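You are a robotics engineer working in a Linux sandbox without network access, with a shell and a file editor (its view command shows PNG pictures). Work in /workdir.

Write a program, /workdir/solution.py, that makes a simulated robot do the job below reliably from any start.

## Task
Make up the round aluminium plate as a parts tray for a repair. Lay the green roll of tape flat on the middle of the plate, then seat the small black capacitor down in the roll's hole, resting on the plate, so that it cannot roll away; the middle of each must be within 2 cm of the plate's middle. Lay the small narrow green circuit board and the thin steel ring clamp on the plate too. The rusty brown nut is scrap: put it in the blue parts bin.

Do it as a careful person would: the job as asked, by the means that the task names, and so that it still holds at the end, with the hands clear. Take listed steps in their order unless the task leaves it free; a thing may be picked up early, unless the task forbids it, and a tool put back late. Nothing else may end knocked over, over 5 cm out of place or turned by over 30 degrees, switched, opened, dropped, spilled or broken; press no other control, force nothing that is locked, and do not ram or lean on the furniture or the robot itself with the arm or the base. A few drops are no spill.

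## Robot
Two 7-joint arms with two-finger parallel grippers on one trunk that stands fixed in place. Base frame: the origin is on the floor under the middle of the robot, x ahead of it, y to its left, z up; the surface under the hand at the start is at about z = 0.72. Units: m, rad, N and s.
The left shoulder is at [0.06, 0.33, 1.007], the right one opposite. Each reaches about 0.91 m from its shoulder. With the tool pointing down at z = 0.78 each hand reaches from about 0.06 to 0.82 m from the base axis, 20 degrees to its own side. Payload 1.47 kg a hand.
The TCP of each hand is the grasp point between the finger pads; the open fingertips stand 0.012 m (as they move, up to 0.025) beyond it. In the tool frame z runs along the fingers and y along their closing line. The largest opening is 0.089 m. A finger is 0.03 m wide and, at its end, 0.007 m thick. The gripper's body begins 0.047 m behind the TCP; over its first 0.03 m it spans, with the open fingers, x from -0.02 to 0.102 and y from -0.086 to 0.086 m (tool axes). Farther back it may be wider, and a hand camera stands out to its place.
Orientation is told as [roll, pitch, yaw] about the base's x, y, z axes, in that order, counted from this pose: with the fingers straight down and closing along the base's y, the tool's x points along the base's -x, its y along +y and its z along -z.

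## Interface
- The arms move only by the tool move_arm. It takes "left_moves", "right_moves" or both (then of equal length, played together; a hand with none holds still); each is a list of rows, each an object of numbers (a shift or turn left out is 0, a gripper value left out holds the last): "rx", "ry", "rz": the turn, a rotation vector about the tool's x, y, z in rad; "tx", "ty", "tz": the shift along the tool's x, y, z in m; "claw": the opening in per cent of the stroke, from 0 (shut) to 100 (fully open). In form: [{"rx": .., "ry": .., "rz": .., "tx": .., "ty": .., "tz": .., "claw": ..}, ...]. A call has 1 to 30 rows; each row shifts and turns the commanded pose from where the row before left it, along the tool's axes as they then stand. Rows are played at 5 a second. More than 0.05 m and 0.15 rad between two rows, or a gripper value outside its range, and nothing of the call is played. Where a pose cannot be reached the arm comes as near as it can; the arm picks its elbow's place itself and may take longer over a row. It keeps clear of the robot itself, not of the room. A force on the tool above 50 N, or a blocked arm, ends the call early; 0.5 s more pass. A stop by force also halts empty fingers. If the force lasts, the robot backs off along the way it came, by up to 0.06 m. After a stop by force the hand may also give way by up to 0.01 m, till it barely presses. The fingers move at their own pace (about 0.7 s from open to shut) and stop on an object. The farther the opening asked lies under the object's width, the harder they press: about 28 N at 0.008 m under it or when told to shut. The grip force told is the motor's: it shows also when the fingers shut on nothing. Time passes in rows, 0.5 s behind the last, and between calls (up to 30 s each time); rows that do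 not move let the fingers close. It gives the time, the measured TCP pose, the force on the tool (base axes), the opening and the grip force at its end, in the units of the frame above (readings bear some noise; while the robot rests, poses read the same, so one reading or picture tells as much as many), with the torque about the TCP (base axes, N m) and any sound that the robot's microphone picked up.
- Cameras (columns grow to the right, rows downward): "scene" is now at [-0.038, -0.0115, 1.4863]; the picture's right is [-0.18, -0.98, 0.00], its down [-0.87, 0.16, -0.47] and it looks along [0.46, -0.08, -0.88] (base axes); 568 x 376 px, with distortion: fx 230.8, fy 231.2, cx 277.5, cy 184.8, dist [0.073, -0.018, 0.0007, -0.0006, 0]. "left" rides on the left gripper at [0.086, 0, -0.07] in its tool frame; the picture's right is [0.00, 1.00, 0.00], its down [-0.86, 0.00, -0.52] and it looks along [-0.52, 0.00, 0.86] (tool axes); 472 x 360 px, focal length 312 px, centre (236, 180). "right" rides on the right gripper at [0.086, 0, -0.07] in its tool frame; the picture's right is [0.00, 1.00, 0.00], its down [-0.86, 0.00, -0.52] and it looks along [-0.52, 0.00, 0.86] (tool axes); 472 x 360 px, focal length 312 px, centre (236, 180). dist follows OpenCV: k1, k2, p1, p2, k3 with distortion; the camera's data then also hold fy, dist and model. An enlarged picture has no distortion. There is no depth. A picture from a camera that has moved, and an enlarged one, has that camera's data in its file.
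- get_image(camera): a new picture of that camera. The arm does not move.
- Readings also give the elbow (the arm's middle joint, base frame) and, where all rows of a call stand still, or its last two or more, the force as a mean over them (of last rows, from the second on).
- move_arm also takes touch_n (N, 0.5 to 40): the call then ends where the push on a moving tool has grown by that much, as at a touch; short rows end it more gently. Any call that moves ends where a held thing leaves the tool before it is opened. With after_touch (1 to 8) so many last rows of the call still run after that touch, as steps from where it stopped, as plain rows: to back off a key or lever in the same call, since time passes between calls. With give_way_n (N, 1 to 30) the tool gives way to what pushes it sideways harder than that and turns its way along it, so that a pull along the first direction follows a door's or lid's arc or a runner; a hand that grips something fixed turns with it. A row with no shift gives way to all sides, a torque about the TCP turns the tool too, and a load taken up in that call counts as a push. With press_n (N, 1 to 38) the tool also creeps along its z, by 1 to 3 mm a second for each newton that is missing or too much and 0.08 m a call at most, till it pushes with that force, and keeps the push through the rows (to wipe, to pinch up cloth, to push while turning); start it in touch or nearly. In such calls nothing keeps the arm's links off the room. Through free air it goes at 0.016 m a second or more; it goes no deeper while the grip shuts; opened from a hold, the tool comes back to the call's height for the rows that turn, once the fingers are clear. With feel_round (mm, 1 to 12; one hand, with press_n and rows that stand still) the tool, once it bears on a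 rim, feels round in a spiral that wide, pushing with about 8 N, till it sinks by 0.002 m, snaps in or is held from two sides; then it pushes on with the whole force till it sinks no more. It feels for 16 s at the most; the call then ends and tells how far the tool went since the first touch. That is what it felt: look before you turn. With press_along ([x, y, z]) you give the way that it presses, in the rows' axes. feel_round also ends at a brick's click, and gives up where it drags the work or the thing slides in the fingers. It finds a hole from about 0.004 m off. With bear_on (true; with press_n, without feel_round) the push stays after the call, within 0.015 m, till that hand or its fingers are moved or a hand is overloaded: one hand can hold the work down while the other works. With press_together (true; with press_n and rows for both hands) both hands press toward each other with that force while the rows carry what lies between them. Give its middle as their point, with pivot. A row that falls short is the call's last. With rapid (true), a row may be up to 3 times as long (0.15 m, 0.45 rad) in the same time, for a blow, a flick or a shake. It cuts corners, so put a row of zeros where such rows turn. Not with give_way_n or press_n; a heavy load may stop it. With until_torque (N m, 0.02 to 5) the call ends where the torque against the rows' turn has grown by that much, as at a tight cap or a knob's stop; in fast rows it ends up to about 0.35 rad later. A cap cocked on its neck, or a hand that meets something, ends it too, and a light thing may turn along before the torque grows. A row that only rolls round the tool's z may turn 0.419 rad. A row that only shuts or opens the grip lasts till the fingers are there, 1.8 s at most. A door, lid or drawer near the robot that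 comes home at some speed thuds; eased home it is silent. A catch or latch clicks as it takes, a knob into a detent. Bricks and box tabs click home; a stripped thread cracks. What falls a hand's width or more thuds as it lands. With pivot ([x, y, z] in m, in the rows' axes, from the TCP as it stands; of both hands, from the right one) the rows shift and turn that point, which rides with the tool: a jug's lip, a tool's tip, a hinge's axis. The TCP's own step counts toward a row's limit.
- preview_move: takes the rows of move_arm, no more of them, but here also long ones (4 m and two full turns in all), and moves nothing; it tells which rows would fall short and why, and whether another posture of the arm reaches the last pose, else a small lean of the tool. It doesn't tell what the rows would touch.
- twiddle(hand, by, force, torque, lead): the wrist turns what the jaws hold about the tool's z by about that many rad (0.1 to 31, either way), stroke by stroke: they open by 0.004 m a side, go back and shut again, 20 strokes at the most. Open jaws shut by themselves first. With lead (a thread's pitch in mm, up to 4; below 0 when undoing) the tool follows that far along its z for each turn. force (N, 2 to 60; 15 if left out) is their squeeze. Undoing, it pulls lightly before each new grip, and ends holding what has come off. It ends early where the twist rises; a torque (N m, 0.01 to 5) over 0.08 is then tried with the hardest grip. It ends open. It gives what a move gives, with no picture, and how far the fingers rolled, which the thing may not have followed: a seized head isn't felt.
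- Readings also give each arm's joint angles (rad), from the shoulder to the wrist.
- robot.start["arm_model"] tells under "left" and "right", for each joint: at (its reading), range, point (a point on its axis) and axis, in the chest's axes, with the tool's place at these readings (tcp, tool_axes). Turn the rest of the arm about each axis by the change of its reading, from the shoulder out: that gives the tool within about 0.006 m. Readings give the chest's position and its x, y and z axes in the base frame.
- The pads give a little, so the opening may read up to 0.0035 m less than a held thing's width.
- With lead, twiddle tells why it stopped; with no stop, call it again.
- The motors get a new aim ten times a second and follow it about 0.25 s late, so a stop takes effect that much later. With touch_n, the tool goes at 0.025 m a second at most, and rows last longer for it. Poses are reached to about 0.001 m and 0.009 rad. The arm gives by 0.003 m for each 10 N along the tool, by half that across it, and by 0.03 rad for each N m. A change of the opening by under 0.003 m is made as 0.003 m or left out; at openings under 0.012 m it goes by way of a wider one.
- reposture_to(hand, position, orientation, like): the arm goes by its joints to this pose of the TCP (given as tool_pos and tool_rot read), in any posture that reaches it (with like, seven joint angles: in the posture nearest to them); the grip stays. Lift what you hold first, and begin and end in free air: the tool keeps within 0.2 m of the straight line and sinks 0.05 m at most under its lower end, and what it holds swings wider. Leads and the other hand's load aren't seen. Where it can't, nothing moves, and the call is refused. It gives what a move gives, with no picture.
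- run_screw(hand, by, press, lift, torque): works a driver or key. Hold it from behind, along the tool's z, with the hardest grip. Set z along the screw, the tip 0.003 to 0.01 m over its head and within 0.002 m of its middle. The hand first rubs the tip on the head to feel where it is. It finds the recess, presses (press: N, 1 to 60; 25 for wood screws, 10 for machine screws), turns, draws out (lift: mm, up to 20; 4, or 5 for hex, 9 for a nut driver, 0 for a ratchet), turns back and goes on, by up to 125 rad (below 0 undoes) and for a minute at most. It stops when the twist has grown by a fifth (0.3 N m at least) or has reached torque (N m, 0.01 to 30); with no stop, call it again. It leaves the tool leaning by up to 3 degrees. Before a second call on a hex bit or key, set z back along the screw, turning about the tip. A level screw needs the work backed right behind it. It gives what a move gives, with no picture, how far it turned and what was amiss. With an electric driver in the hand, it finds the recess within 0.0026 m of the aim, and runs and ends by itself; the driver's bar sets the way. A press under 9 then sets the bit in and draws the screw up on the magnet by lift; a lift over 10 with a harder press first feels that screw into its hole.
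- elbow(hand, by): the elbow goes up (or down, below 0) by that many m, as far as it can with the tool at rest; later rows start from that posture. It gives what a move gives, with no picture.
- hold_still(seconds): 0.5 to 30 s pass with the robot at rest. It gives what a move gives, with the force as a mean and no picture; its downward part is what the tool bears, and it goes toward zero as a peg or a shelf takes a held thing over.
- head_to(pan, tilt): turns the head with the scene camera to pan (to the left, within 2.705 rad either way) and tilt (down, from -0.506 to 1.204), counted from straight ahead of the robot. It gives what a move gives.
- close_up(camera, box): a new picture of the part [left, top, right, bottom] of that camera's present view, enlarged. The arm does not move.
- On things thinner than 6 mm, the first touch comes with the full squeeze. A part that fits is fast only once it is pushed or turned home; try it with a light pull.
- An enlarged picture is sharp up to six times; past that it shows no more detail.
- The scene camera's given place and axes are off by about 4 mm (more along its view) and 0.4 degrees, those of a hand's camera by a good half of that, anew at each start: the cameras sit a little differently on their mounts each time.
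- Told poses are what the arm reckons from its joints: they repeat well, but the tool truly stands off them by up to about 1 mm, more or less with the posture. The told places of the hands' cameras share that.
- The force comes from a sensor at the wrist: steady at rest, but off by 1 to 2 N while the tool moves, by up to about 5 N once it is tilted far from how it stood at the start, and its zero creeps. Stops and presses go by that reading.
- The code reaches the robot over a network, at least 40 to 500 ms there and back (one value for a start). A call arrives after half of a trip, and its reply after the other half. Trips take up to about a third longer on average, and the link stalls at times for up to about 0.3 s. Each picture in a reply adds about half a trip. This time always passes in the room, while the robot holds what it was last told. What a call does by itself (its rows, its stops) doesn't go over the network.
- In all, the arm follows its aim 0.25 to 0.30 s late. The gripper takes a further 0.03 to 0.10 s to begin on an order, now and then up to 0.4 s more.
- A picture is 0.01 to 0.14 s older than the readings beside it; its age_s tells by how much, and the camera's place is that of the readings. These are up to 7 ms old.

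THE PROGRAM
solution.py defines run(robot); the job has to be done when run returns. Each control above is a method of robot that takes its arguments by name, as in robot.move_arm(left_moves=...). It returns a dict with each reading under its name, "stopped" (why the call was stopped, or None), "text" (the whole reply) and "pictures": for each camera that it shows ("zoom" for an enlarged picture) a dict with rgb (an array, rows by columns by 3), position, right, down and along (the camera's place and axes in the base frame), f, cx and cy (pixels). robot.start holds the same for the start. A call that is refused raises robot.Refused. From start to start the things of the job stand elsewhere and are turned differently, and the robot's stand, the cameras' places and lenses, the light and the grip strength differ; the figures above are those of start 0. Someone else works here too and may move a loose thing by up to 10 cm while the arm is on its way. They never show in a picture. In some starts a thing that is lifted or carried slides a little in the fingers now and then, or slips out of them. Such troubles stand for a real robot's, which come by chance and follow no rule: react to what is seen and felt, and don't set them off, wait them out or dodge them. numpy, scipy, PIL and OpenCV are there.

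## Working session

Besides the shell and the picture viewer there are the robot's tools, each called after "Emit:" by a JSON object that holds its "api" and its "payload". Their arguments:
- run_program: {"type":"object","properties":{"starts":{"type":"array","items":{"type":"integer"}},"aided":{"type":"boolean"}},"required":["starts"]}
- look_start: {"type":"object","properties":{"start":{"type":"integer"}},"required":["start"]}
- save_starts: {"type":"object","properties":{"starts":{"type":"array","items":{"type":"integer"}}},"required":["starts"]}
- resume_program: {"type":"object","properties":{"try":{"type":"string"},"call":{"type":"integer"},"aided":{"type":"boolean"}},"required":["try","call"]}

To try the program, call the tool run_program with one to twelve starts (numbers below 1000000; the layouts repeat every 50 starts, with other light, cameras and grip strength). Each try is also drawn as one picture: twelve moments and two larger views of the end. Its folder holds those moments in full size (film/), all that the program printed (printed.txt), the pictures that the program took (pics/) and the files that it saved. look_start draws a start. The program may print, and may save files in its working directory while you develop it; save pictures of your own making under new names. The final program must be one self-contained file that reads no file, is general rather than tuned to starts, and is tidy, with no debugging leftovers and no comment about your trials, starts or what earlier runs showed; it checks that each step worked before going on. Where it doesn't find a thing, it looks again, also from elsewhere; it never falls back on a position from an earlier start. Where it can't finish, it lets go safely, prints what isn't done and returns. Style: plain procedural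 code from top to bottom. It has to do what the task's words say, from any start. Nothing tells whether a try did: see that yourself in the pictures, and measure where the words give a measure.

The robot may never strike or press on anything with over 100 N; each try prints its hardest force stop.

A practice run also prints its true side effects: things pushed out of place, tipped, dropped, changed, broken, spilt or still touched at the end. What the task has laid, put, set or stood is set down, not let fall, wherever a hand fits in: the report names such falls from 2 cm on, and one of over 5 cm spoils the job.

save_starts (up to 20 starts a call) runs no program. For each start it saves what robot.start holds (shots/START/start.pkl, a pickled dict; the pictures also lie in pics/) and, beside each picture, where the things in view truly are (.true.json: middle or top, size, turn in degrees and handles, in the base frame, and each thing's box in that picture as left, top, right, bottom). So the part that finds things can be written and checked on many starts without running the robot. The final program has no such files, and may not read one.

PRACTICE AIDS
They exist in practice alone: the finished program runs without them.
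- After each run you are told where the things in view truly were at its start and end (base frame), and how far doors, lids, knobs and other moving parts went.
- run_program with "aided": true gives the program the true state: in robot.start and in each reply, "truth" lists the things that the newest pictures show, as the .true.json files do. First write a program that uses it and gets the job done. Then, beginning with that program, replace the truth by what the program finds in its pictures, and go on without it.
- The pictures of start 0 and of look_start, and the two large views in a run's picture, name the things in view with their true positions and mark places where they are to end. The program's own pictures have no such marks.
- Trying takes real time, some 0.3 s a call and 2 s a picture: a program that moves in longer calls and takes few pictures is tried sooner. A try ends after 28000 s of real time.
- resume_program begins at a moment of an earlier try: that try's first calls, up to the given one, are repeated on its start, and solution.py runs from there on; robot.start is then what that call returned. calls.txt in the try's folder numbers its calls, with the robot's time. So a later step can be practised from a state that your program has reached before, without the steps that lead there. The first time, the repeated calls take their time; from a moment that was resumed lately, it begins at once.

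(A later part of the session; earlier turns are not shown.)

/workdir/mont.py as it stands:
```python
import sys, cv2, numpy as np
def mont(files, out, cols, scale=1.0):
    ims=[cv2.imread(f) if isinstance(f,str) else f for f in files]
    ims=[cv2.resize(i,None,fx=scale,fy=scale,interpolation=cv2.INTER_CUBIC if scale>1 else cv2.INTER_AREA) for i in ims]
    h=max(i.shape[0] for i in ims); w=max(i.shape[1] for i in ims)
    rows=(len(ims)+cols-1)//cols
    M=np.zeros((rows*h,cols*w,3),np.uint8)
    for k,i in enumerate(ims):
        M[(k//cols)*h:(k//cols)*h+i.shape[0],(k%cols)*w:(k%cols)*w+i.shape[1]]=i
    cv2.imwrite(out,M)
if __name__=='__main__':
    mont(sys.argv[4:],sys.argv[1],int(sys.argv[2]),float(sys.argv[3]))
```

View /workdir/v/a.png

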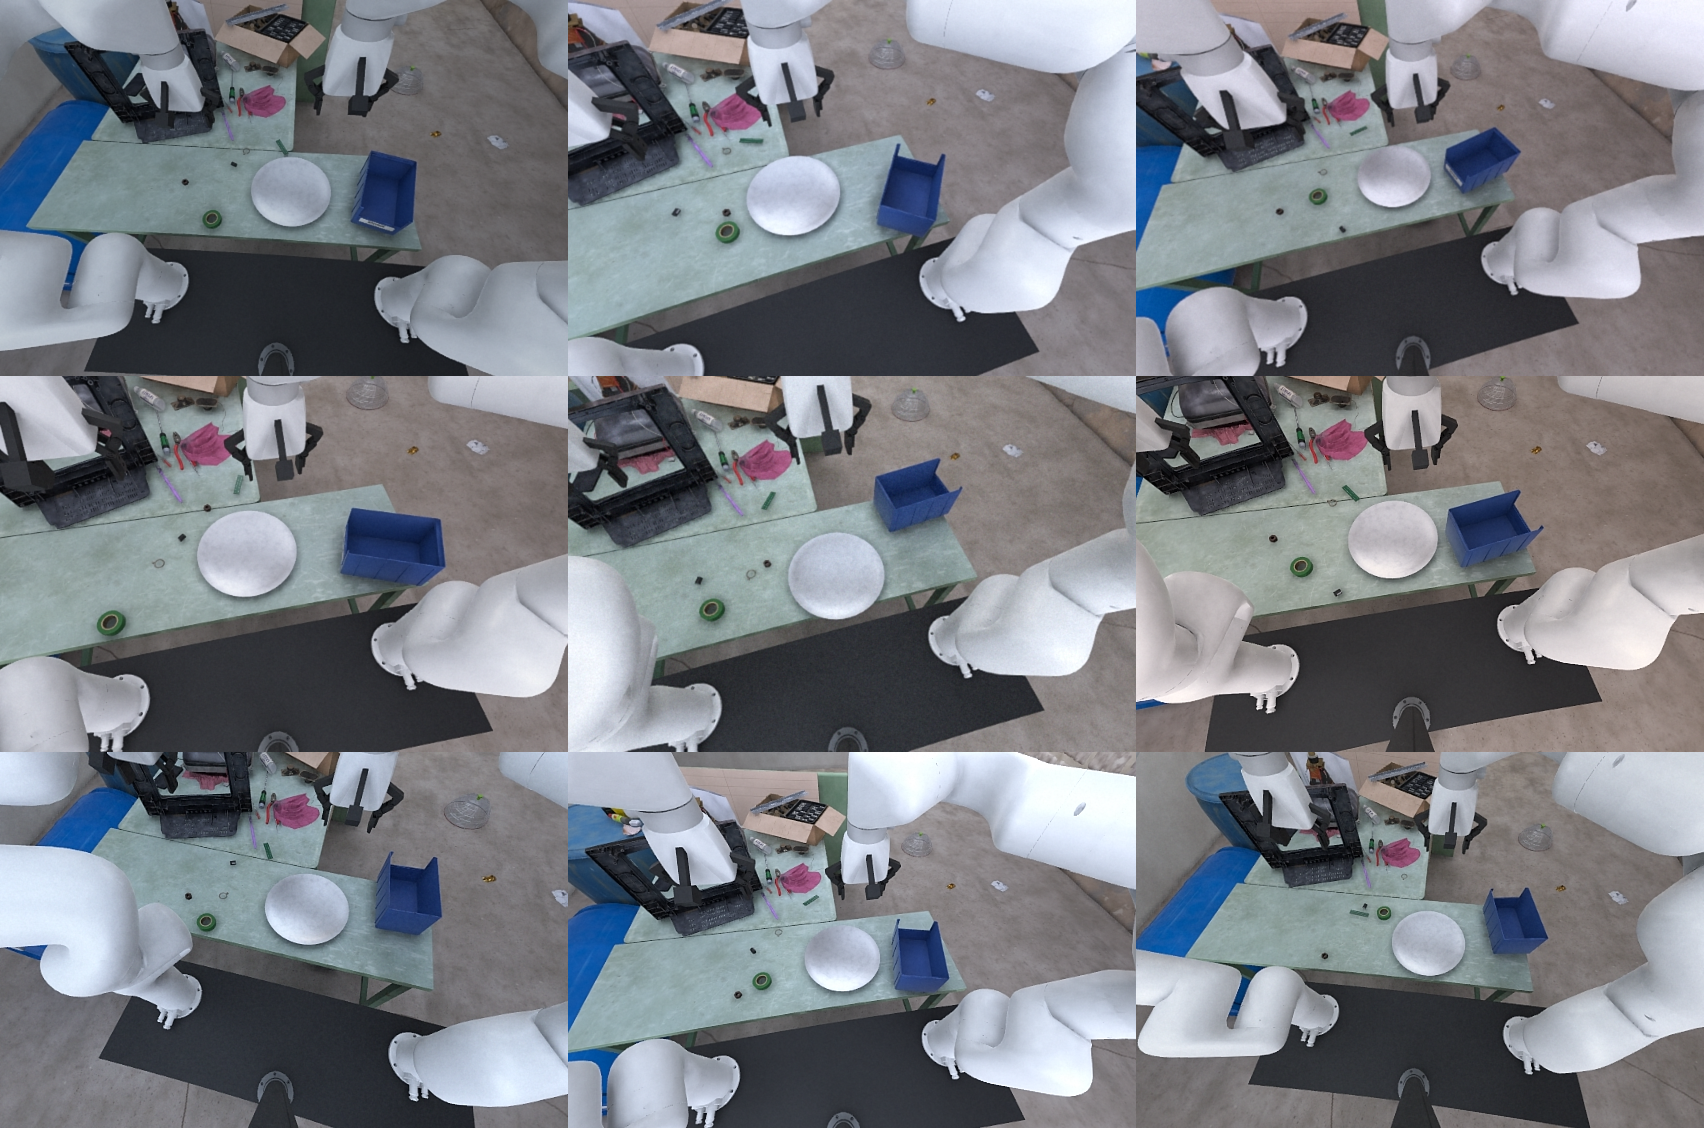

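View /workdir/v/b.png

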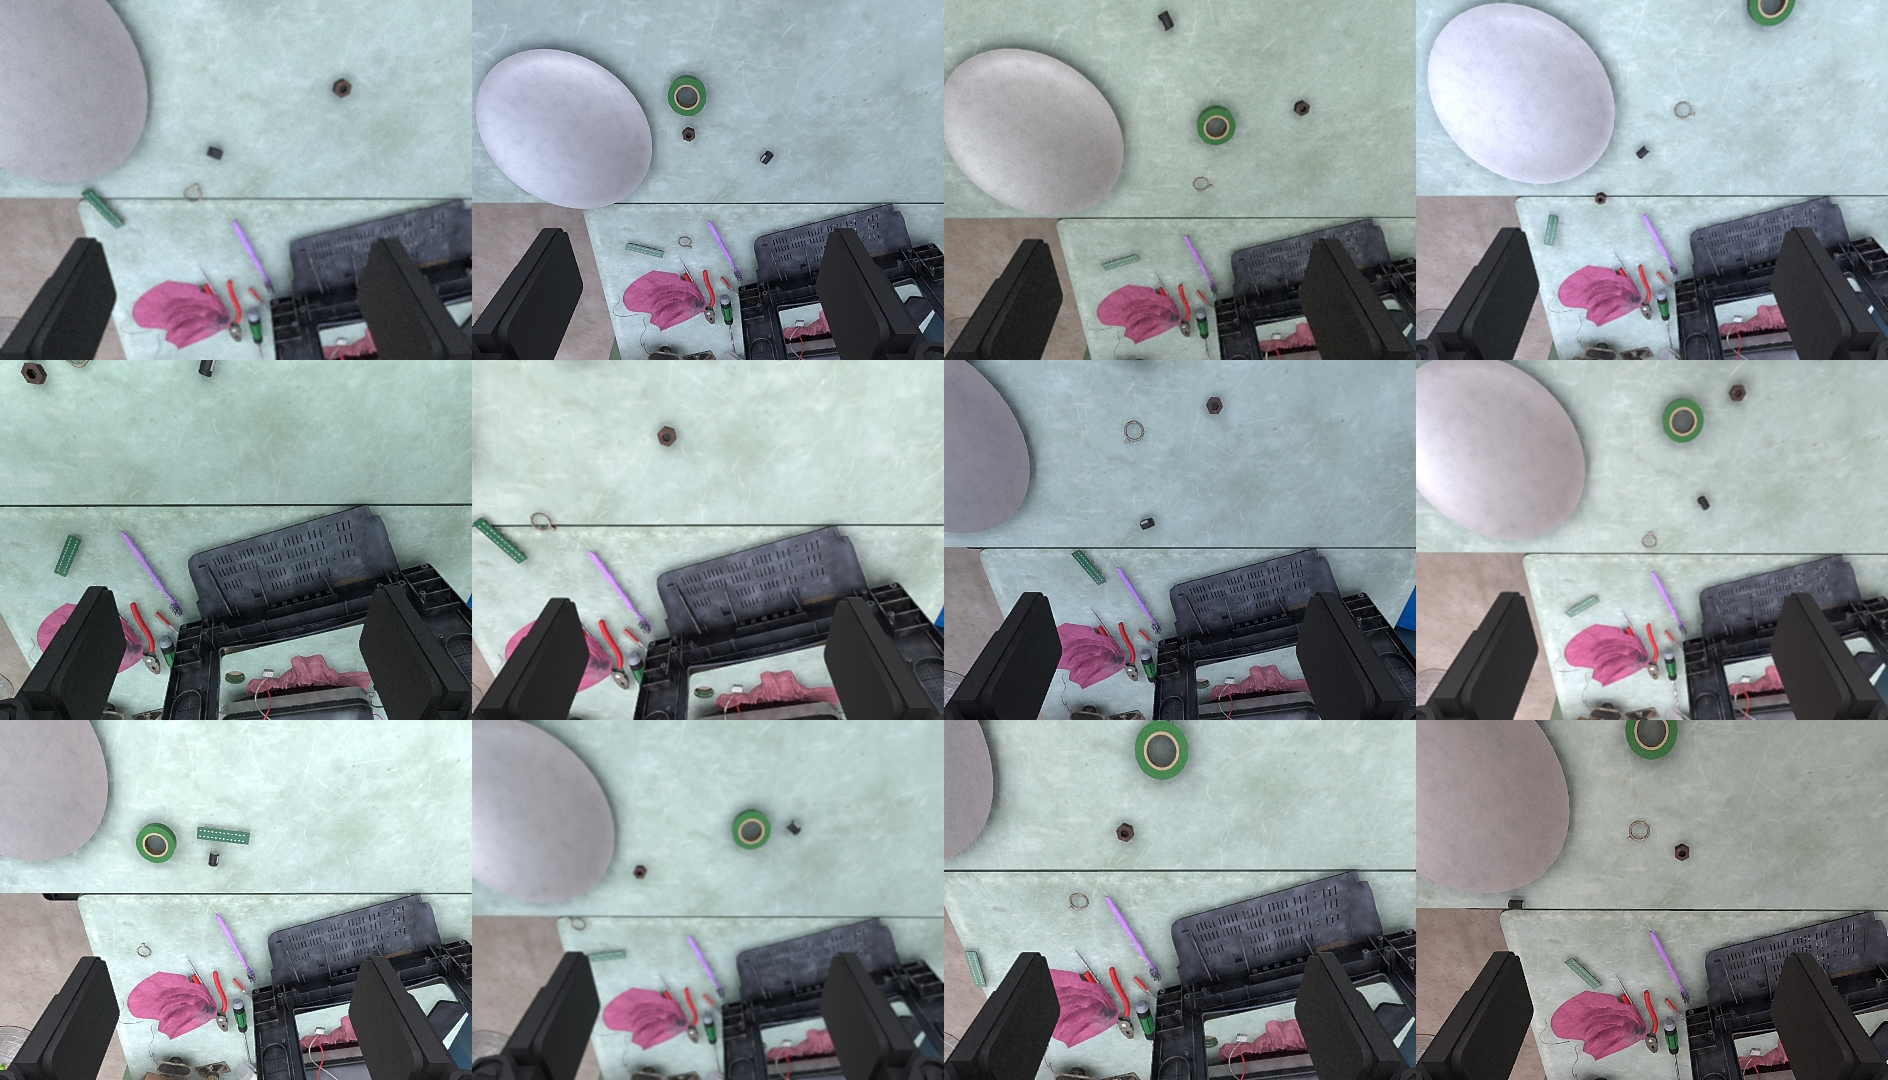

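```bash
cd /workdir; cat > lay.py <<'E'
import pickle, json, glob, numpy as np, os
def truth(s):
    T={}
    for f in glob.glob(f'shots/{s}/pics/*.true.json'):
        for t in json.load(open(f))['things']: T[t['name']]=t
    return T
if __name__=='__main__':
    N=['aluminium plate','salvage bin','insulating tape','small black capacitor','green circuit board','steel neck clamp','rusty nut']
    for s in range(35):
        T=truth(s)
        P={n:np.array(T[n]['centre'][:2]) for n in N if n in T}
        ds=[(np.linalg.norm(P[a]-P[b]),a[-5:],b[-5:]) for i,a in enumerate(N[2:]) for b in N[3+i:] if a in P and b in P]
        dp=min((np.linalg.norm(P[a]-P[N[0]]),a[-5:]) for a in N[2:] if a in P)
        print(s,' '.join(f"{P[n][0]:.2f},{P[n][1]:.2f}" if n in P else '----' for n in N),'| %.3f %s %s'%min(ds),'| %.3f %s'%dp, [ (n,T[n]['tilt']) for n in T if T[n]['tilt']], [n for n in T if n not in N])
E
python3 lay.py
```

```text
0 0.41,-0.02 0.49,-0.32 0.28,0.39 0.61,0.19 0.49,0.19 0.65,0.03 0.48,0.37 | 0.122 citor board | 0.224 board [] []
1 0.41,-0.02 0.39,-0.33 0.27,0.25 0.51,0.21 0.62,0.02 0.59,0.17 0.42,0.38 | 0.083 citor clamp | 0.212 board [] []
2 0.45,-0.01 0.33,-0.35 0.38,0.20 0.49,0.34 0.72,0.10 0.70,0.19 0.45,0.20 | 0.069  tape y nut | 0.212 y nut [] []
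3 0.48,-0.06 0.43,-0.40 0.45,0.24 0.30,0.16 0.77,0.05 0.57,0.22 0.42,0.37 | 0.119  tape clamp | 0.288 citor [] []
4 0.41,-0.00 0.32,-0.39 0.26,0.37 0.50,0.19 0.68,-0.01 0.42,0.26 0.60,0.10 | 0.104 citor clamp | 0.211 citor [] []
5 0.34,-0.08 0.53,-0.40 0.31,0.29 0.42,0.33 0.69,0.09 0.40,0.18 0.43,0.13 | 0.059 clamp y nut | 0.224 y nut [] ['television front frame', 'purple toothbrush']
6 0.41,-0.02 0.36,-0.32 0.35,0.28 0.25,0.17 0.62,0.11 0.59,0.18 0.47,0.37 | 0.076 board clamp | 0.249 board [] ['television front frame', 'purple toothbrush']
7 0.46,0.03 0.56,-0.28 0.32,0.35 0.59,0.35 0.69,0.23 0.44,0.34 0.40,0.46 | 0.126 clamp y nut | 0.306 clamp [] []
8 0.41,-0.07 0.34,-0.33 0.35,0.23 0.49,0.28 0.73,0.03 0.57,0.18 0.31,0.31 | 0.088  tape y nut | 0.297 clamp [] []
9 0.38,-0.01 0.47,-0.33 0.50,0.19 0.53,0.29 0.49,0.30 0.73,0.14 0.27,0.39 | 0.043 citor board | 0.236  tape [] []
10 0.41,-0.12 0.48,-0.43 0.42,0.25 0.42,0.32 0.70,-0.04 0.61,-0.08 0.50,0.06 | 0.069  tape citor | 0.199 y nut [] []
11 0.43,0.03 0.47,-0.23 0.44,0.38 0.30,0.37 0.79,0.04 0.65,0.24 0.54,0.33 | 0.114  tape y nut | 0.305 clamp [] ['television front frame', 'purple toothbrush']
12 0.41,-0.02 0.32,-0.36 0.33,0.24 0.58,0.02 0.74,0.11 0.46,0.22 0.49,0.28 | 0.072 clamp y nut | 0.179 citor [] []
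13 0.40,-0.03 0.32,-0.34 0.31,0.39 0.31,0.23 0.67,0.03 0.42,0.25 0.59,0.14 | 0.115 citor clamp | 0.258 y nut [] []
14 0.41,-0.07 0.45,-0.37 0.31,0.20 0.38,0.27 0.61,-0.03 0.40,0.12 0.34,0.29 | 0.053 citor y nut | 0.193 clamp [] []
15 0.41,-0.02 0.33,-0.34 0.25,0.26 0.33,0.29 0.69,0.04 0.47,0.23 0.45,0.32 | 0.080  tape citor | 0.257 clamp [] []
16 0.40,-0.01 0.42,-0.33 0.31,0.34 0.65,0.12 0.79,0.03 0.47,0.23 0.46,0.43 | 0.170  tape y nut | 0.256 clamp [] []
17 0.44,-0.00 0.39,-0.34 0.37,0.37 0.44,0.43 0.68,0.11 0.33,0.19 0.59,0.20 | 0.097  tape citor | 0.223 clamp [] []
18 0.48,-0.05 0.55,-0.33 0.56,0.20 0.66,0.17 0.73,0.02 0.55,0.33 0.47,0.49 | 0.103  tape citor | 0.258 board [] []
19 0.51,-0.02 0.53,-0.33 0.57,0.23 0.34,0.35 0.82,0.05 0.65,0.19 0.50,0.34 | 0.087  tape clamp | 0.254 clamp [] []
20 0.42,-0.05 0.47,-0.40 0.36,0.28 0.23,0.21 0.75,0.02 0.51,0.29 0.26,0.14 | 0.070 citor y nut | 0.250 y nut [] []
21 0.46,-0.02 0.54,-0.30 0.37,0.30 0.30,0.18 0.73,0.12 0.55,0.21 0.40,0.45 | 0.143  tape y nut | 0.246 clamp [] []
22 0.39,-0.13 0.31,-0.39 0.25,0.22 0.39,0.27 0.72,-0.03 0.64,0.12 0.49,0.23 | 0.107 citor y nut | 0.349 board [] []
23 0.44,-0.06 0.49,-0.38 0.35,0.27 0.44,0.32 0.73,-0.03 0.61,0.14 0.53,0.29 | 0.098 citor y nut | 0.265 clamp [] []
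24 0.41,-0.02 0.45,-0.34 0.50,0.34 0.60,0.21 0.71,0.08 0.41,0.39 0.68,0.18 | 0.086 citor y nut | 0.301 citor [] []
25 0.45,0.03 0.56,-0.26 0.33,0.46 0.55,0.26 0.79,0.15 0.58,0.44 0.72,0.22 | 0.098 board y nut | 0.249 citor [] []
26 0.41,0.03 0.42,-0.28 0.39,0.28 0.43,0.44 0.75,0.07 0.51,0.30 0.42,0.50 | 0.064 citor y nut | 0.255  tape [] []
27 0.42,0.02 0.48,-0.31 0.35,0.46 0.53,0.24 0.69,0.16 0.61,0.25 0.30,0.34 | 0.079 citor clamp | 0.254 citor [] []
28 0.41,-0.07 0.47,-0.39 0.29,0.26 0.47,0.30 0.68,0.02 0.40,0.12 0.70,0.12 | 0.109 board y nut | 0.189 clamp [] []
29 0.41,0.03 0.43,-0.29 0.32,0.43 0.41,0.30 0.65,0.08 0.42,0.39 0.44,0.49 | 0.088 citor clamp | 0.250 board [] []
30 0.40,-0.04 0.46,-0.32 0.44,0.28 0.32,0.42 0.66,0.12 0.74,0.10 0.54,0.48 | 0.085 board clamp | 0.311 board [] []
31 0.46,-0.02 0.38,-0.33 0.47,0.23 0.52,0.39 0.65,0.10 0.82,0.13 0.59,0.48 | 0.117 citor y nut | 0.223 board [] []
32 0.34,-0.04 0.49,-0.31 0.33,0.39 0.57,0.21 0.69,0.16 0.52,0.41 0.59,0.12 | 0.093 citor y nut | 0.296 y nut [] []
33 0.46,0.03 0.52,-0.30 0.55,0.31 0.47,0.45 0.81,0.06 0.75,0.20 0.50,0.21 | 0.109  tape y nut | 0.188 y nut [] []
34 0.41,-0.02 0.35,-0.34 0.32,0.43 0.23,0.20 0.65,0.16 0.34,0.30 0.28,0.36 | 0.077  tape y nut | 0.280 citor [] []
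```

```bash
cd /workdir; mkdir -p dev; cat > dev/base.py <<'E'
import numpy as np, cv2, pickle, json
from scipy.spatial.transform import Rotation as Rot
R0=np.diag([-1.,1,-1])
S={}
def keep(r):
    S['r']=r
    if r.get('truth'):
        tt=r['truth']
        if isinstance(tt,dict): tt=tt.get('things',[])
        for t in tt: S.setdefault('T',{})[t['name']]=t
    return r
def pose(h):
    r=S['r']; return np.array(r[h+'_tool_pos']), Rot.from_euler('xyz',r[h+'_tool_rot']).as_matrix()@R0
def ori(yaw,pitch=0,roll=0):
    return Rot.from_euler('xyz',[roll,pitch,yaw]).as_matrix()@R0
def rows_to(p0,Ra,p1,Rb,step=0.045,turn=0.14,claw=None):
    rv=Rot.from_matrix(Ra.T@Rb).as_rotvec()
    n=max(1,int(np.ceil(np.linalg.norm(p1-p0)/step)),int(np.ceil(np.linalg.norm(rv)/turn)))
    rows=[];R=Ra
    for i in range(n):
        d=R.T@(p1-p0)/n
        row=dict(tx=d[0],ty=d[1],tz=d[2],rx=rv[0]/n,ry=rv[1]/n,rz=rv[2]/n)
        row={k:float(v) for k,v in row.items()}
        if claw is not None: row['claw']=claw
        rows.append(row); R=R@Rot.from_rotvec(rv/n).as_matrix()
    return rows
def go(robot,h,p,R=None,claw=None,step=0.045,**kw):
    p0,Ra=pose(h); p=np.array(p,float)
    if R is None: R=Ra
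    rows=rows_to(p0,Ra,p,R,step=step,claw=claw)
    for i in range(0,len(rows),30):
        r=keep(robot.move_arm(**{h+'_moves':rows[i:i+30]},**kw))
        if r['stopped']: break
    q,Rq=pose(h)
    print('go',h,np.round(p,4),'err',np.round((q-p)*1000,1),'rot %.3f'%np.linalg.norm(Rot.from_matrix(Rq.T@R).as_rotvec()),'stop',r['stopped'],'F',r[h+'_ft_force'],'w',r[h+'_gripper_width'],'q',r[h+'_joint angles'],'t',r['time_s'],list(r.get('pictures',{})))
    return r
def claw(robot,h,c):
    r=keep(robot.move_arm(**{h+'_moves':[dict(claw=c)]}))
    print('claw',c,r[h+'_gripper_width'],r[h+'_grasp_force'],r[h+'_ft_force'],r['stopped'])
    return r
def proj(pic,P):
    d=np.array(P)-pic['position']; z=d@pic['along']
    return np.array([pic['cx']+pic['f']*(d@pic['right'])/z,pic['cy']+pic['f']*(d@pic['down'])/z])
def zoom(robot,cam,pic,P,k=5):
    u,v=proj(pic,P); H,W=pic['rgb'].shape[:2]; w,h=W/k/2,H/k/2
    u=np.clip(u,w,W-w); v=np.clip(v,h,H-h)
    r=robot.close_up(camera=cam,box=[int(u-w),int(v-h),int(u+w),int(v+h)])
    return r['pictures']['zoom']
def save(name,pic):
    cv2.imwrite(name+'.png',pic['rgb'][...,::-1]); pickle.dump(pic,open(name+'.pkl','wb'))
E
cat > dev/e1.py <<'E'
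def run(robot):
    r=keep(robot.start); print(type(r['truth']), list(r.keys()))
    T=dict(S['T'])
    for n,short in [('insulating tape','tape'),('rusty nut','nut'),('green circuit board','board'),('small black capacitor','cap'),('steel neck clamp','clamp')]:
        c=np.array(T[n]['centre'])
        if short=='clamp': go(robot,'right',[0.35,-0.35,1.1])
        r=go(robot,'left',c+[0,0,0.10],ori(0))
        r=robot.get_image(camera='left'); print(list(r.keys()))
        pic=r['pictures']['left']; save(short+'_a',pic)
        z=zoom(robot,'left',pic,c,3 if short in('tape','board') else 6); save(short+'_z',z)
        print({k:(v if k!='rgb' else v.shape) for k,v in z.items()})
    print(r['text'])
    c=np.array(T['salvage bin']['centre'])
    go(robot,'left',[0.4,0.3,1.0])
    r=go(robot,'right',[c[0]+0.05,c[1],1.05],ori(0,0.4))
    print(r['text'])
    save('bin_a',robot.get_image(camera='right')['pictures']['right'])
    r=go(robot,'right',[c[0]-0.1,c[1]+0.2,0.95],ori(-1.0,0))
    save('bin_b',robot.get_image(camera='right')['pictures']['right'])
    # hand geometry from the other hand
    go(robot,'left',[0.4,0.12,0.9],ori(0),claw=25)
    r=go(robot,'right',[0.4,-0.2,0.95],ori(1.5,-0.9))
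    save('hand_a',robot.get_image(camera='right')['pictures']['right'])
    go(robot,'left',[0.4,0.12,0.9],ori(1.5),claw=25)
    save('hand_b',robot.get_image(camera='right')['pictures']['right'])
    claw(robot,'left',100)
    save('hand_c',robot.get_image(camera='right')['pictures']['right'])
E
cat dev/base.py dev/e1.py > solution.py
```

```text
(no output)
```

Emit:
{"api": "run_program", "payload": {"starts": [0], "aided": true}}

```text
start 0: the program ran to its end; ended at 49 s after 28 calls; force stops 0; side effects: none; picture: runs/003_start0/film.png
truly, at the start (base frame, m): insulating tape middle [0.279, 0.39, 0.729], turned -156.0 degrees; aluminium plate middle [0.41, -0.02, 0.729], turned -90.0 degrees; small black capacitor middle [0.613, 0.186, 0.728], turned -14.0 degrees; green circuit board middle [0.491, 0.189, 0.723], turned -68.0 degrees; steel neck clamp middle [0.649, 0.029, 0.722], turned 67.0 degrees; rusty nut middle [0.476, 0.372, 0.726], turned -18.0 degrees; salvage bin middle [0.488, -0.319, 0.782], turned 177.0 degrees
truly, at the end (base frame, m): insulating tape middle [0.279, 0.39, 0.729], turned -156.0 degrees; aluminium plate middle [0.41, -0.02, 0.729], turned -90.0 degrees; small black capacitor middle [0.613, 0.186, 0.728], turned -14.0 degrees; green circuit board middle [0.491, 0.189, 0.723], turned -68.0 degrees; steel neck clamp middle [0.649, 0.029, 0.722], turned 67.0 degrees; rusty nut middle [0.476, 0.372, 0.726], turned -18.0 degrees; salvage bin middle [0.488, -0.319, 0.782], turned 177.0 degrees; purple toothbrush middle [0.727, 0.275, 0.728], turned 24.0 degrees
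truly, parts that move: pliers handle turns from 0 (shut) to 32 (open) degrees: 0.1 at the start, 0.1 to 0.1 on the way, 0.1 at the end
11.4, 'age_s': 0.109, 'rgb': (360, 472, 3)}
go right [ 0.35 -0.35  1.1 ] err [-0.2 -0.8 -0.5] rot 0.004 stop None F [0.0, 0.0, -0.3] w 0.0888 q [0.503, -0.695, -0.374, 2.208, -0.232, 1.592, -2.936] t 19.4 []
go left [0.649 0.029 0.822] err [1.5 0.7 0.6] rot 0.004 stop None F [0.1, 0.0, 0.2] w 0.0888 q [3.002, -1.171, -1.991, 1.196, -1.031, 1.363, -2.229] t 22.1 []
['stopped', 'text', 'taken', 'truth', 'pictures']
{'position': array([0.5646, 0.03  , 0.893 ]), 'right': array([-3.0e-04,  1.0e+00, -1.3e-03]), 'down': array([0.857 , 0.001 , 0.5153]), 'along': array([ 0.5153, -0.001 , -0.857 ]), 'f': 1863.6, 'cx': 245.0, 'cy': 335.3, 'age_s': 0.12, 'rgb': (360, 472, 3)}
taken
go left [0.4 0.3 1. ] err [-1.2 -2.1 -0.8] rot 0.002 stop None F [0.2, 0.1, 0.3] w 0.0888 q [1.45, -1.016, -0.942, 2.321, -0.756, 1.578, -2.325] t 27.8 []
go right [ 0.538 -0.319  1.05 ] err [0.7 0.  0. ] rot 0.002 stop None F [0.0, 0.0, -0.2] w 0.0888 q [2.436, -0.604, -2.032, 1.262, -0.403, 1.96, -2.798] t 31.1 []
time_s: 31.1
left_tool_pos: [0.3993, 0.2982, 0.9988]
left_tool_rot: [-0.002, 0.002, 0.002]
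left_ft_force: [-0.3, -0.4, 0.0]
left_torque: [0.06, -0.05, 0.0]
left_gripper_width: 0.0888
left_grasp_force: 0.1
left_joint angles: [1.45, -1.016, -0.944, 2.32, -0.756, 1.578, -2.325]
left_elbow: [0.0737, 0.5659, 1.1879]
right_tool_pos: [0.5387, -0.319, 1.05]
right_tool_rot: [0.0, 0.4, 0.002]
right_ft_force: [0.0, 0.0, -0.2]
right_torque: [0.02, 0.02, 0.0]
right_gripper_width: 0.0888
right_grasp_force: 0.0
right_joint angles: [2.436, -0.604, -2.032, 1.262, -0.403, 1.96, -2.798]
right_elbow: [0.232, -0.4139, 1.235]
right joints allow a turn about the tool's z of: [6.109, -0.698]
chest position: [0.0002, 0.0, 1.007]
chest axes: [[1.0, 0.0001, 0.0], [-0.0001, 1.0, 0.0], [0.0, 0.0, 1.0]]
head pan, tilt: [-0.178, 1.08]
go right [ 0.388 -0.119  0.95 ] err [-0.5 -0.2  0.1] rot 0.006 stop None F [0.1, -0.4, -0.1] w 0.0888 q [2.361, 0.731, -1.998, 2.306, 0.688, 1.271, -2.142] t 34.8 []
go left [0.4  0.12 0.9 ] err [ 0.4 -0.1 -0.3] rot 0.004 stop None F [0.5, 0.0, -0.2] w 0.0216 q [2.002, -0.698, -1.314, 2.351, -0.757, 1.134, -1.998] t 37.9 []
go right [ 0.4  -0.2   0.95] err [-7.6 51.7 -0.3] rot 1.601 stop None F [0.4, 0.0, -0.2] w 0.0888 q [3.061, 0.649, -2.587, 2.723, 0.707, 0.675, -3.06] t 40.7 []
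go left [0.4  0.12 0.9 ] err [ 0.1 -0.4 -0.2] rot 0.008 stop None F [-0.2, 0.1, 0.3] w 0.0216 q [1.782, -0.37, -1.175, 2.381, -0.424, 0.96, -0.756] t 45.0 []
claw 100 0.0884 0.1 [-0.2, 0.1, 0.0] None
```

```bash
cd /workdir; ls runs/003_start0 runs/003_start0/*/ | head -90 | tr '\n' ' '; head -12 runs/003_start0/printed.txt; cat runs/003_start0/calls.txt | cut -c1-150 | head -8; D=runs/003_start0; python3 mont.py v/a.png 4 1 $D/tape_a.png $D/tape_z.png $D/nut_z.png $D/board_z.png $D/cap_a.png $D/cap_z.png $D/clamp_a.png $D/clamp_z.png $D/bin_a.png $D/bin_b.png $D/hand_a.png $D/hand_c.png
```

```text
runs/003_start0: bin_a.pkl bin_a.png bin_b.pkl bin_b.png board_a.pkl board_a.png board_z.pkl board_z.png calls.txt cap_a.pkl cap_a.png cap_z.pkl cap_z.png clamp_a.pkl clamp_a.png clamp_z.pkl clamp_z.png film film.png hand_a.pkl hand_a.png hand_b.pkl hand_b.png hand_c.pkl hand_c.png nut_a.pkl nut_a.png nut_z.pkl nut_z.png pics printed.txt solution.py tape_a.pkl tape_a.png tape_z.pkl tape_z.png  runs/003_start0/film/: 00_0s.png 01_7s.png 02_7s.png 03_12s.png 04_19s.png 05_28s.png 06_28s.png 07_35s.png 08_41s.png 09_48s.png 10_48s.png 11_49s.png  runs/003_start0/pics/: 000_left.json 000_left.png 000_right.json 000_right.png 000_scene.json 000_scene.png 002_left.json 002_left.png 003_zoom.json 003_zoom.png 006_left.json 006_left.png 007_zoom.json 007_zoom.png 009_left.json 009_left.png 010_zoom.json 010_zoom.png 013_left.json 013_left.png 014_zoom.json 014_zoom.png 018_left.json 018_left.png 019_zoom.json 019_zoom.png 023_right.json 023_right.png 026_right.json 026_right.png 030_right.json 030_right.png 032_right.json 032_right.png 035_right.json 035_right.png <class 'list'> ['stopped', 'text', 'time_s', 'left_tool_pos', 'left_tool_rot', 'left_ft_force', 'left_torque', 'left_gripper_width',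 'left_grasp_force', 'left_joint angles', 'left_elbow', 'right_tool_pos', 'right_tool_rot', 'right_ft_force', 'right_torque', 'right_gripper_width', 'right_grasp_force', 'right_joint angles', 'right_elbow', 'chest position', 'chest axes', 'head pan, tilt', 'truth', 'pictures', 'arm_model']
go left [0.279 0.39  0.829] err [0.1 0.2 0.3] rot 0.000 stop None F [0.0, 0.0, -0.2] w 0.0888 q [0.686, -1.22, -1.115, 2.957, -1.063, 1.306, -2.627] t 3.3 []
['stopped', 'text', 'taken', 'truth', 'pictures']
{'position': array([0.1928, 0.3905, 0.8993]), 'right': array([-4.e-04,  1.e+00,  5.e-04]), 'down': array([8.551e-01, 2.000e-04, 5.183e-01]), 'along': array([ 5.183e-01,  6.000e-04, -8.551e-01]), 'f': 935.8, 'cx': 240.5, 'cy': 252.0, 'age_s': 0.122, 'rgb': (360, 472, 3)}
go left [0.476 0.372 0.826] err [ 0.2  0.5 -0.4] rot 0.002 stop None F [-0.1, 0.5, 0.1] w 0.0888 q [1.585, -0.909, -1.587, 2.328, -1.065, 1.126, -2.492] t 7.1 []
['stopped', 'text', 'taken', 'truth', 'pictures']
{'position': array([0.3902, 0.373 , 0.8956]), 'right': array([1.e-04, 1.e+00, 4.e-04]), 'down': array([ 8.553e-01, -3.000e-04,  5.181e-01]), 'along': array([ 5.181e-01,  3.000e-04, -8.553e-01]), 'f': 1863.6, 'cx': 250.9, 'cy': 329.4, 'age_s': 0.12, 'rgb': (360, 472, 3)}
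go left [0.491 0.189 0.823] err [ 0.  -0.2  0.6] rot 0.003 stop None F [-0.3, 0.3, 0.0] w 0.0888 q [2.14, -0.853, -1.698, 2.21, -1.011, 1.084, -2.126] t 11.0 []
['stopped', 'text', 'taken', 'truth', 'pictures']
{'position': array([0.4049, 0.1891, 0.8936]), 'right': array([-0.e+00,  1.e+00,  6.e-04]), 'down': array([ 8.549e-01, -3.000e-04,  5.189e-01]), 'along': array([ 5.188e-01,  5.000e-04, -8.549e-01]), 'f': 935.8, 'cx': 237.5, 'cy': 255.0, 'age_s': 0.121, 'rgb': (360, 472, 3)}
go left [0.613 0.186 0.828] err [-0.4  0.5 -0.6] rot 0.003 stop None F [0.0, 0.0, 0.2] w 0.0888 q [2.466, -0.997, -1.892, 1.716, -1.009, 1.223, -2.299] t 15.1 []
['stopped', 'text', 'taken', 'truth', 'pictures']
1 3.3 s move_arm
2 3.8 s get_image
3 4.6 s close_up
4 7.1 s move_arm
5 7.6 s get_image
6 8.4 s close_up
7 11.0 s move_arm
8 11.5 s get_image
```

View /workdir/v/a.png

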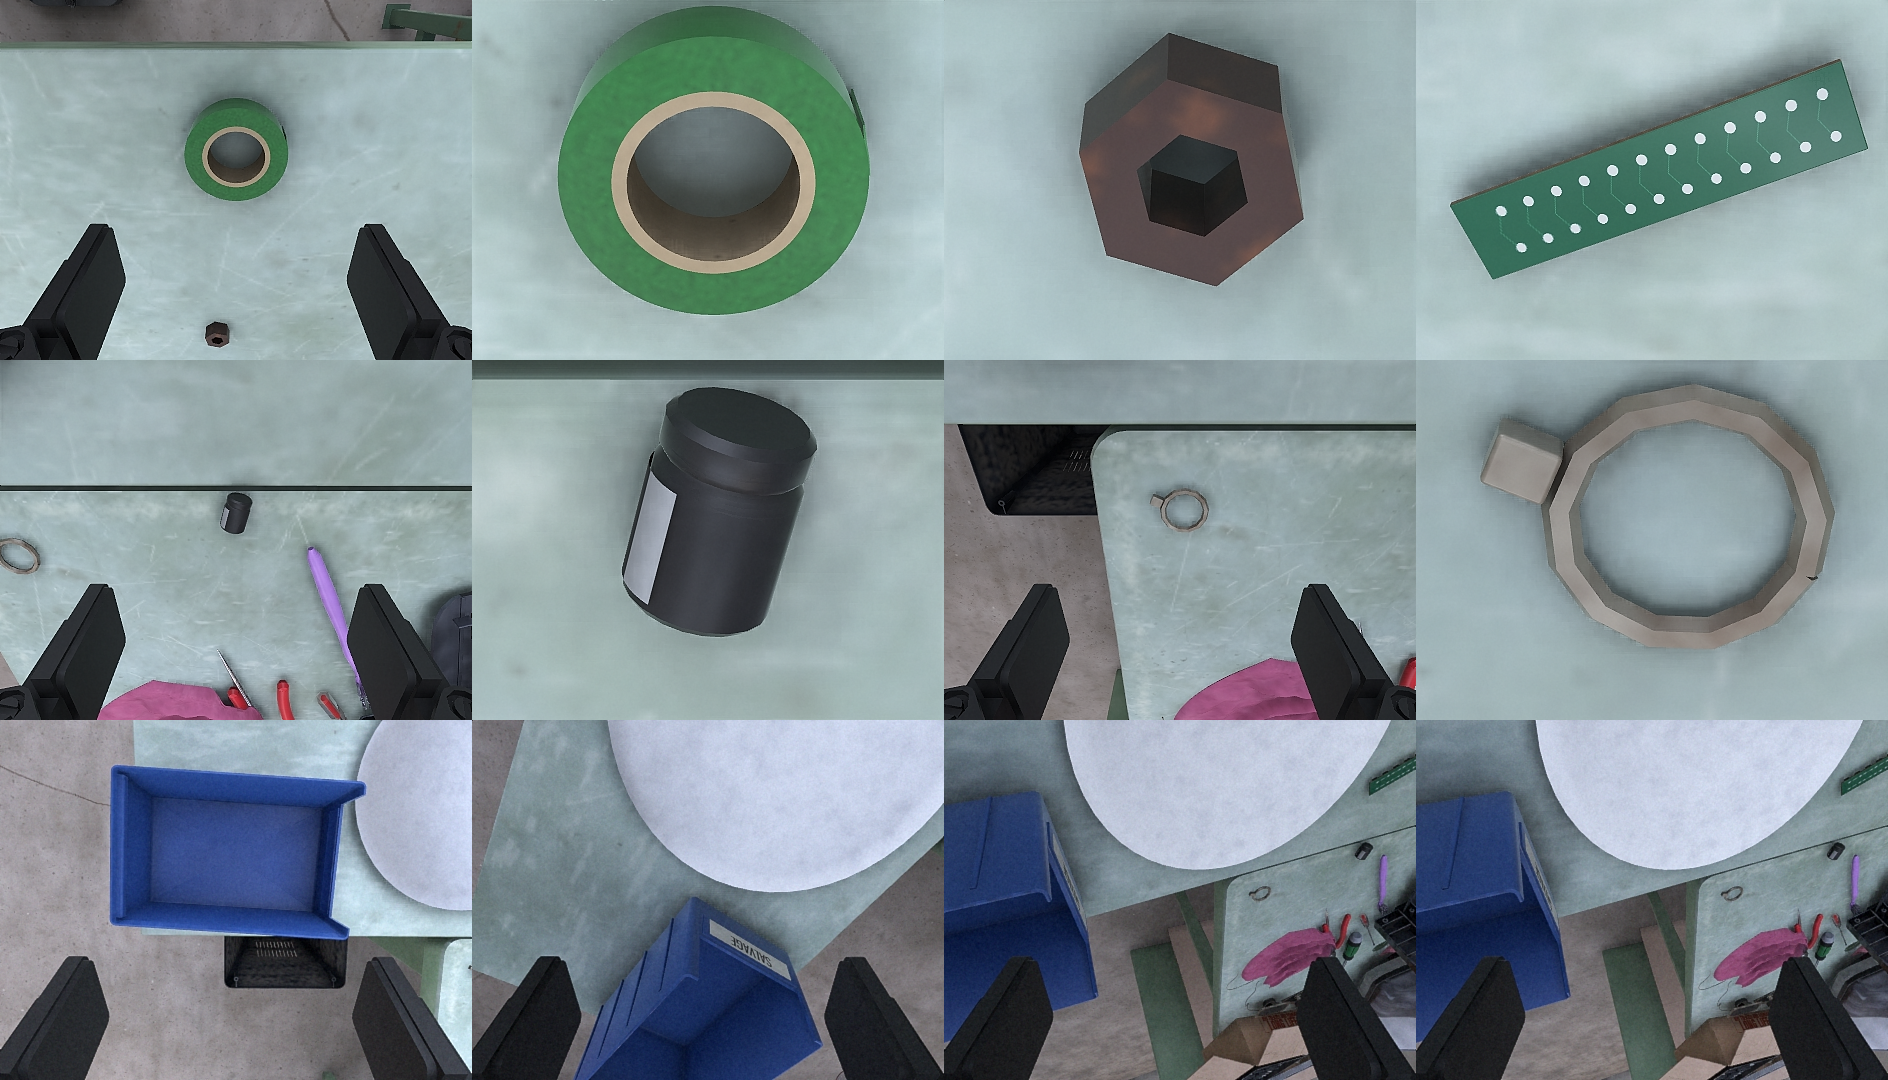

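```bash
cd /workdir; D=runs/003_start0; python3 -c "
import cv2
for f in ['05_28s','08_41s','10_48s']: print(cv2.imread('$D/film/'+f+'.png').shape)
print(cv2.imread('$D/film.png').shape)"
```

```text
(400, 640, 3)
(400, 640, 3)
(400, 640, 3)
(1000, 1280, 3)
```

View /workdir/runs/003_start0/film.png

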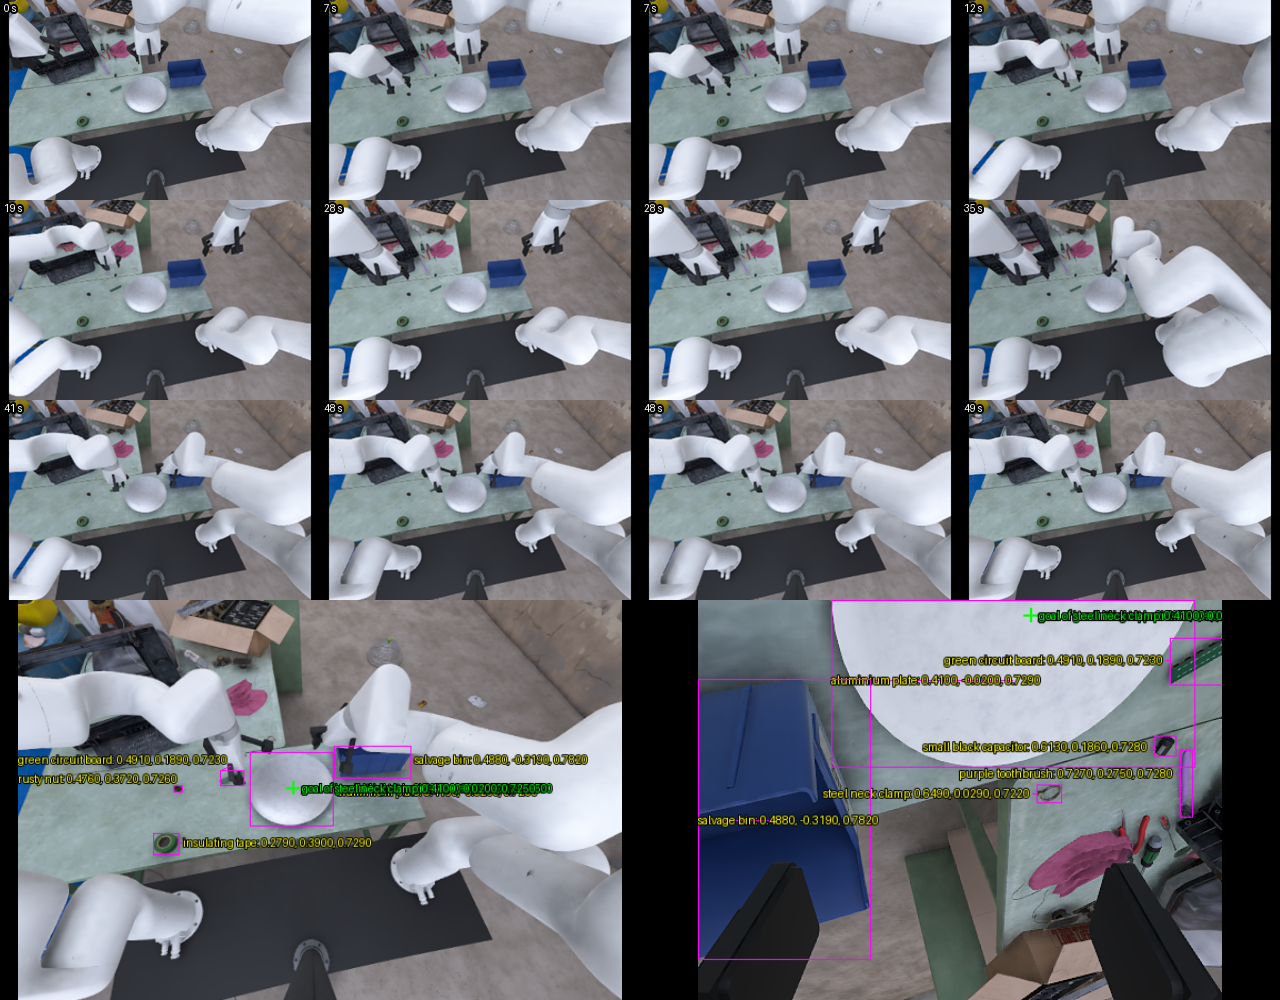

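```bash
cd /workdir; cat > dev/kin.py <<'E'
import numpy as np, pickle
from scipy.spatial.transform import Rotation as Rot
from scipy.optimize import least_squares
d=pickle.load(open('/workdir/shots/0/start.pkl','rb'))
M=d['arm_model']; CH=np.array(d['chest position'])
R0=np.diag([-1.,1,-1])
def fk(h,q):
    m=M[h]; R=np.eye(3); t=np.zeros(3); pts=[]
    for a,p,ax,qi in zip(m['at'],m['point'],m['axis'],q):
        p=np.array(p); pts.append(R@p+t+CH)
        Ri=Rot.from_rotvec(np.array(ax)/np.linalg.norm(ax)*(qi-a)).as_matrix()
        t=R@(p-Ri@p)+t; R=R@Ri
    return R@np.array(m['tcp'])+t+CH, R@np.array(m['tool_axes']).T, pts
if __name__=='__main__':
    for h,q in [('left',[3.002,-1.171,-1.991,1.196,-1.031,1.363,-2.229]),('right',[2.436,-0.604,-2.032,1.262,-0.403,1.96,-2.798]),('left',[0]*7),('right',[0]*7)]:
        p,R,pts=fk(h,q); print(h,p.round(4),Rot.from_matrix(R@R0.T).as_euler('xyz').round(3),np.round(pts,3).tolist())
    for q4 in np.arange(0,0.8,0.1):
        p,R,pts=fk('left',[0,0,0,q4,0,0,0]); print(round(q4,1),np.linalg.norm(pts[4]-pts[0]).round(4))
E
python3 dev/kin.py
cat > dev/e2.py <<'E'
def touch(robot,h,dz,n=3,step=0.001):
    p0,R=pose(h); k=int(dz/step); d=R.T@np.array([0,0,-step])
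    r=keep(robot.move_arm(**{h+'_moves':[dict(tx=d[0],ty=d[1],tz=d[2])]*k},touch_n=n))
    print('touch',r[h+'_tool_pos'],r[h+'_ft_force'],r['stopped'],r[h+'_gripper_width'],r['time_s']); return r
def run(robot):
    r=keep(robot.start)
    T=dict(S['T'])
    go(robot,'right',[0.3,-0.4,1.1])
    for c in (100,80,60,45,35,25,15,0):
        go(robot,'left',[0.40,0.29,0.752],ori(0),claw=c); claw(robot,'left',c)
        r=touch(robot,'left',0.03)
        if c==100: print(r['text'])
        r=keep(robot.hold_still(seconds=0.5)); print(' hold',r['left_tool_pos'],r['left_ft_force'])
        go(robot,'left',[0.40,0.29,0.76])
    go(robot,'left',[0.40,0.29,0.78])
    for dy in (0.125,0.10,0.075,0.05,0):
        go(robot,'left',[0.41,-0.02+dy,0.775],ori(0))
        go(robot,'left',[0.41,-0.02+dy,0.765],ori(0))
        touch(robot,'left',0.03)
        go(robot,'left',[0.41,-0.02+dy,0.775],ori(0))
    go(robot,'left',[0.42,0.15,0.92],ori(0),claw=24)
    r=go(robot,'right',[0.33,-0.2,0.98],ori(0,0,1.45))
    save('hand_a',robot.get_image(camera='right')['pictures']['right'])
    go(robot,'left',[0.42,0.15,0.92],ori(np.pi/2),claw=24)
    save('hand_b',robot.get_image(camera='right')['pictures']['right'])
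    pickle.dump(S['r'],open('hand_b_r.pkl','wb'))
    claw(robot,'left',40)
    save('hand_c',robot.get_image(camera='right')['pictures']['right'])
    claw(robot,'left',100)
    save('hand_d',robot.get_image(camera='right')['pictures']['right'])
    r=go(robot,'right',[0.36,-0.1,0.85],ori(0,0,1.0))
    pic=robot.get_image(camera='right')['pictures']['right']; save('board_side',zoom(robot,'right',pic,T['green circuit board']['centre'],5))
E
cat dev/base.py dev/e2.py > solution.py
```

```text
left [0.6507 0.03   0.8223] [-0.001  0.003  0.001] [[0.06, 0.33, 1.007], [0.06, 0.33, 1.007], [0.327, 0.368, 1.121], [0.342, 0.321, 1.101], [0.605, 0.09, 1.069], [0.605, 0.09, 1.069], [0.651, 0.03, 0.972]]
right [ 0.5387 -0.3204  1.0496] [-0.001  0.401 -0.001] [[0.06, -0.33, 1.007], [0.06, -0.33, 1.007], [0.187, -0.438, 1.248], [0.232, -0.415, 1.235], [0.569, -0.346, 1.305], [0.569, -0.346, 1.305], [0.597, -0.32, 1.188]]
left [-0.0406  0.3302  1.8892] [ 3.141  0.    -0.   ] [[0.06, 0.33, 1.007], [0.06, 0.33, 1.007], [0.06, 0.33, 1.3], [0.113, 0.33, 1.3], [0.035, 0.33, 1.642], [0.035, 0.33, 1.642], [-0.041, 0.33, 1.739]]
right [-0.0408 -0.33    1.8894] [3.142 0.    0.   ] [[0.06, -0.33, 1.007], [0.06, -0.33, 1.007], [0.06, -0.33, 1.3], [0.113, -0.33, 1.3], [0.035, -0.33, 1.643], [0.035, -0.33, 1.643], [-0.041, -0.33, 1.74]]
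0.0 0.636
0.1 0.6416
0.2 0.6456
0.3 0.648
0.4 0.6488
0.5 0.648
0.6 0.6456
0.7 0.6416
```

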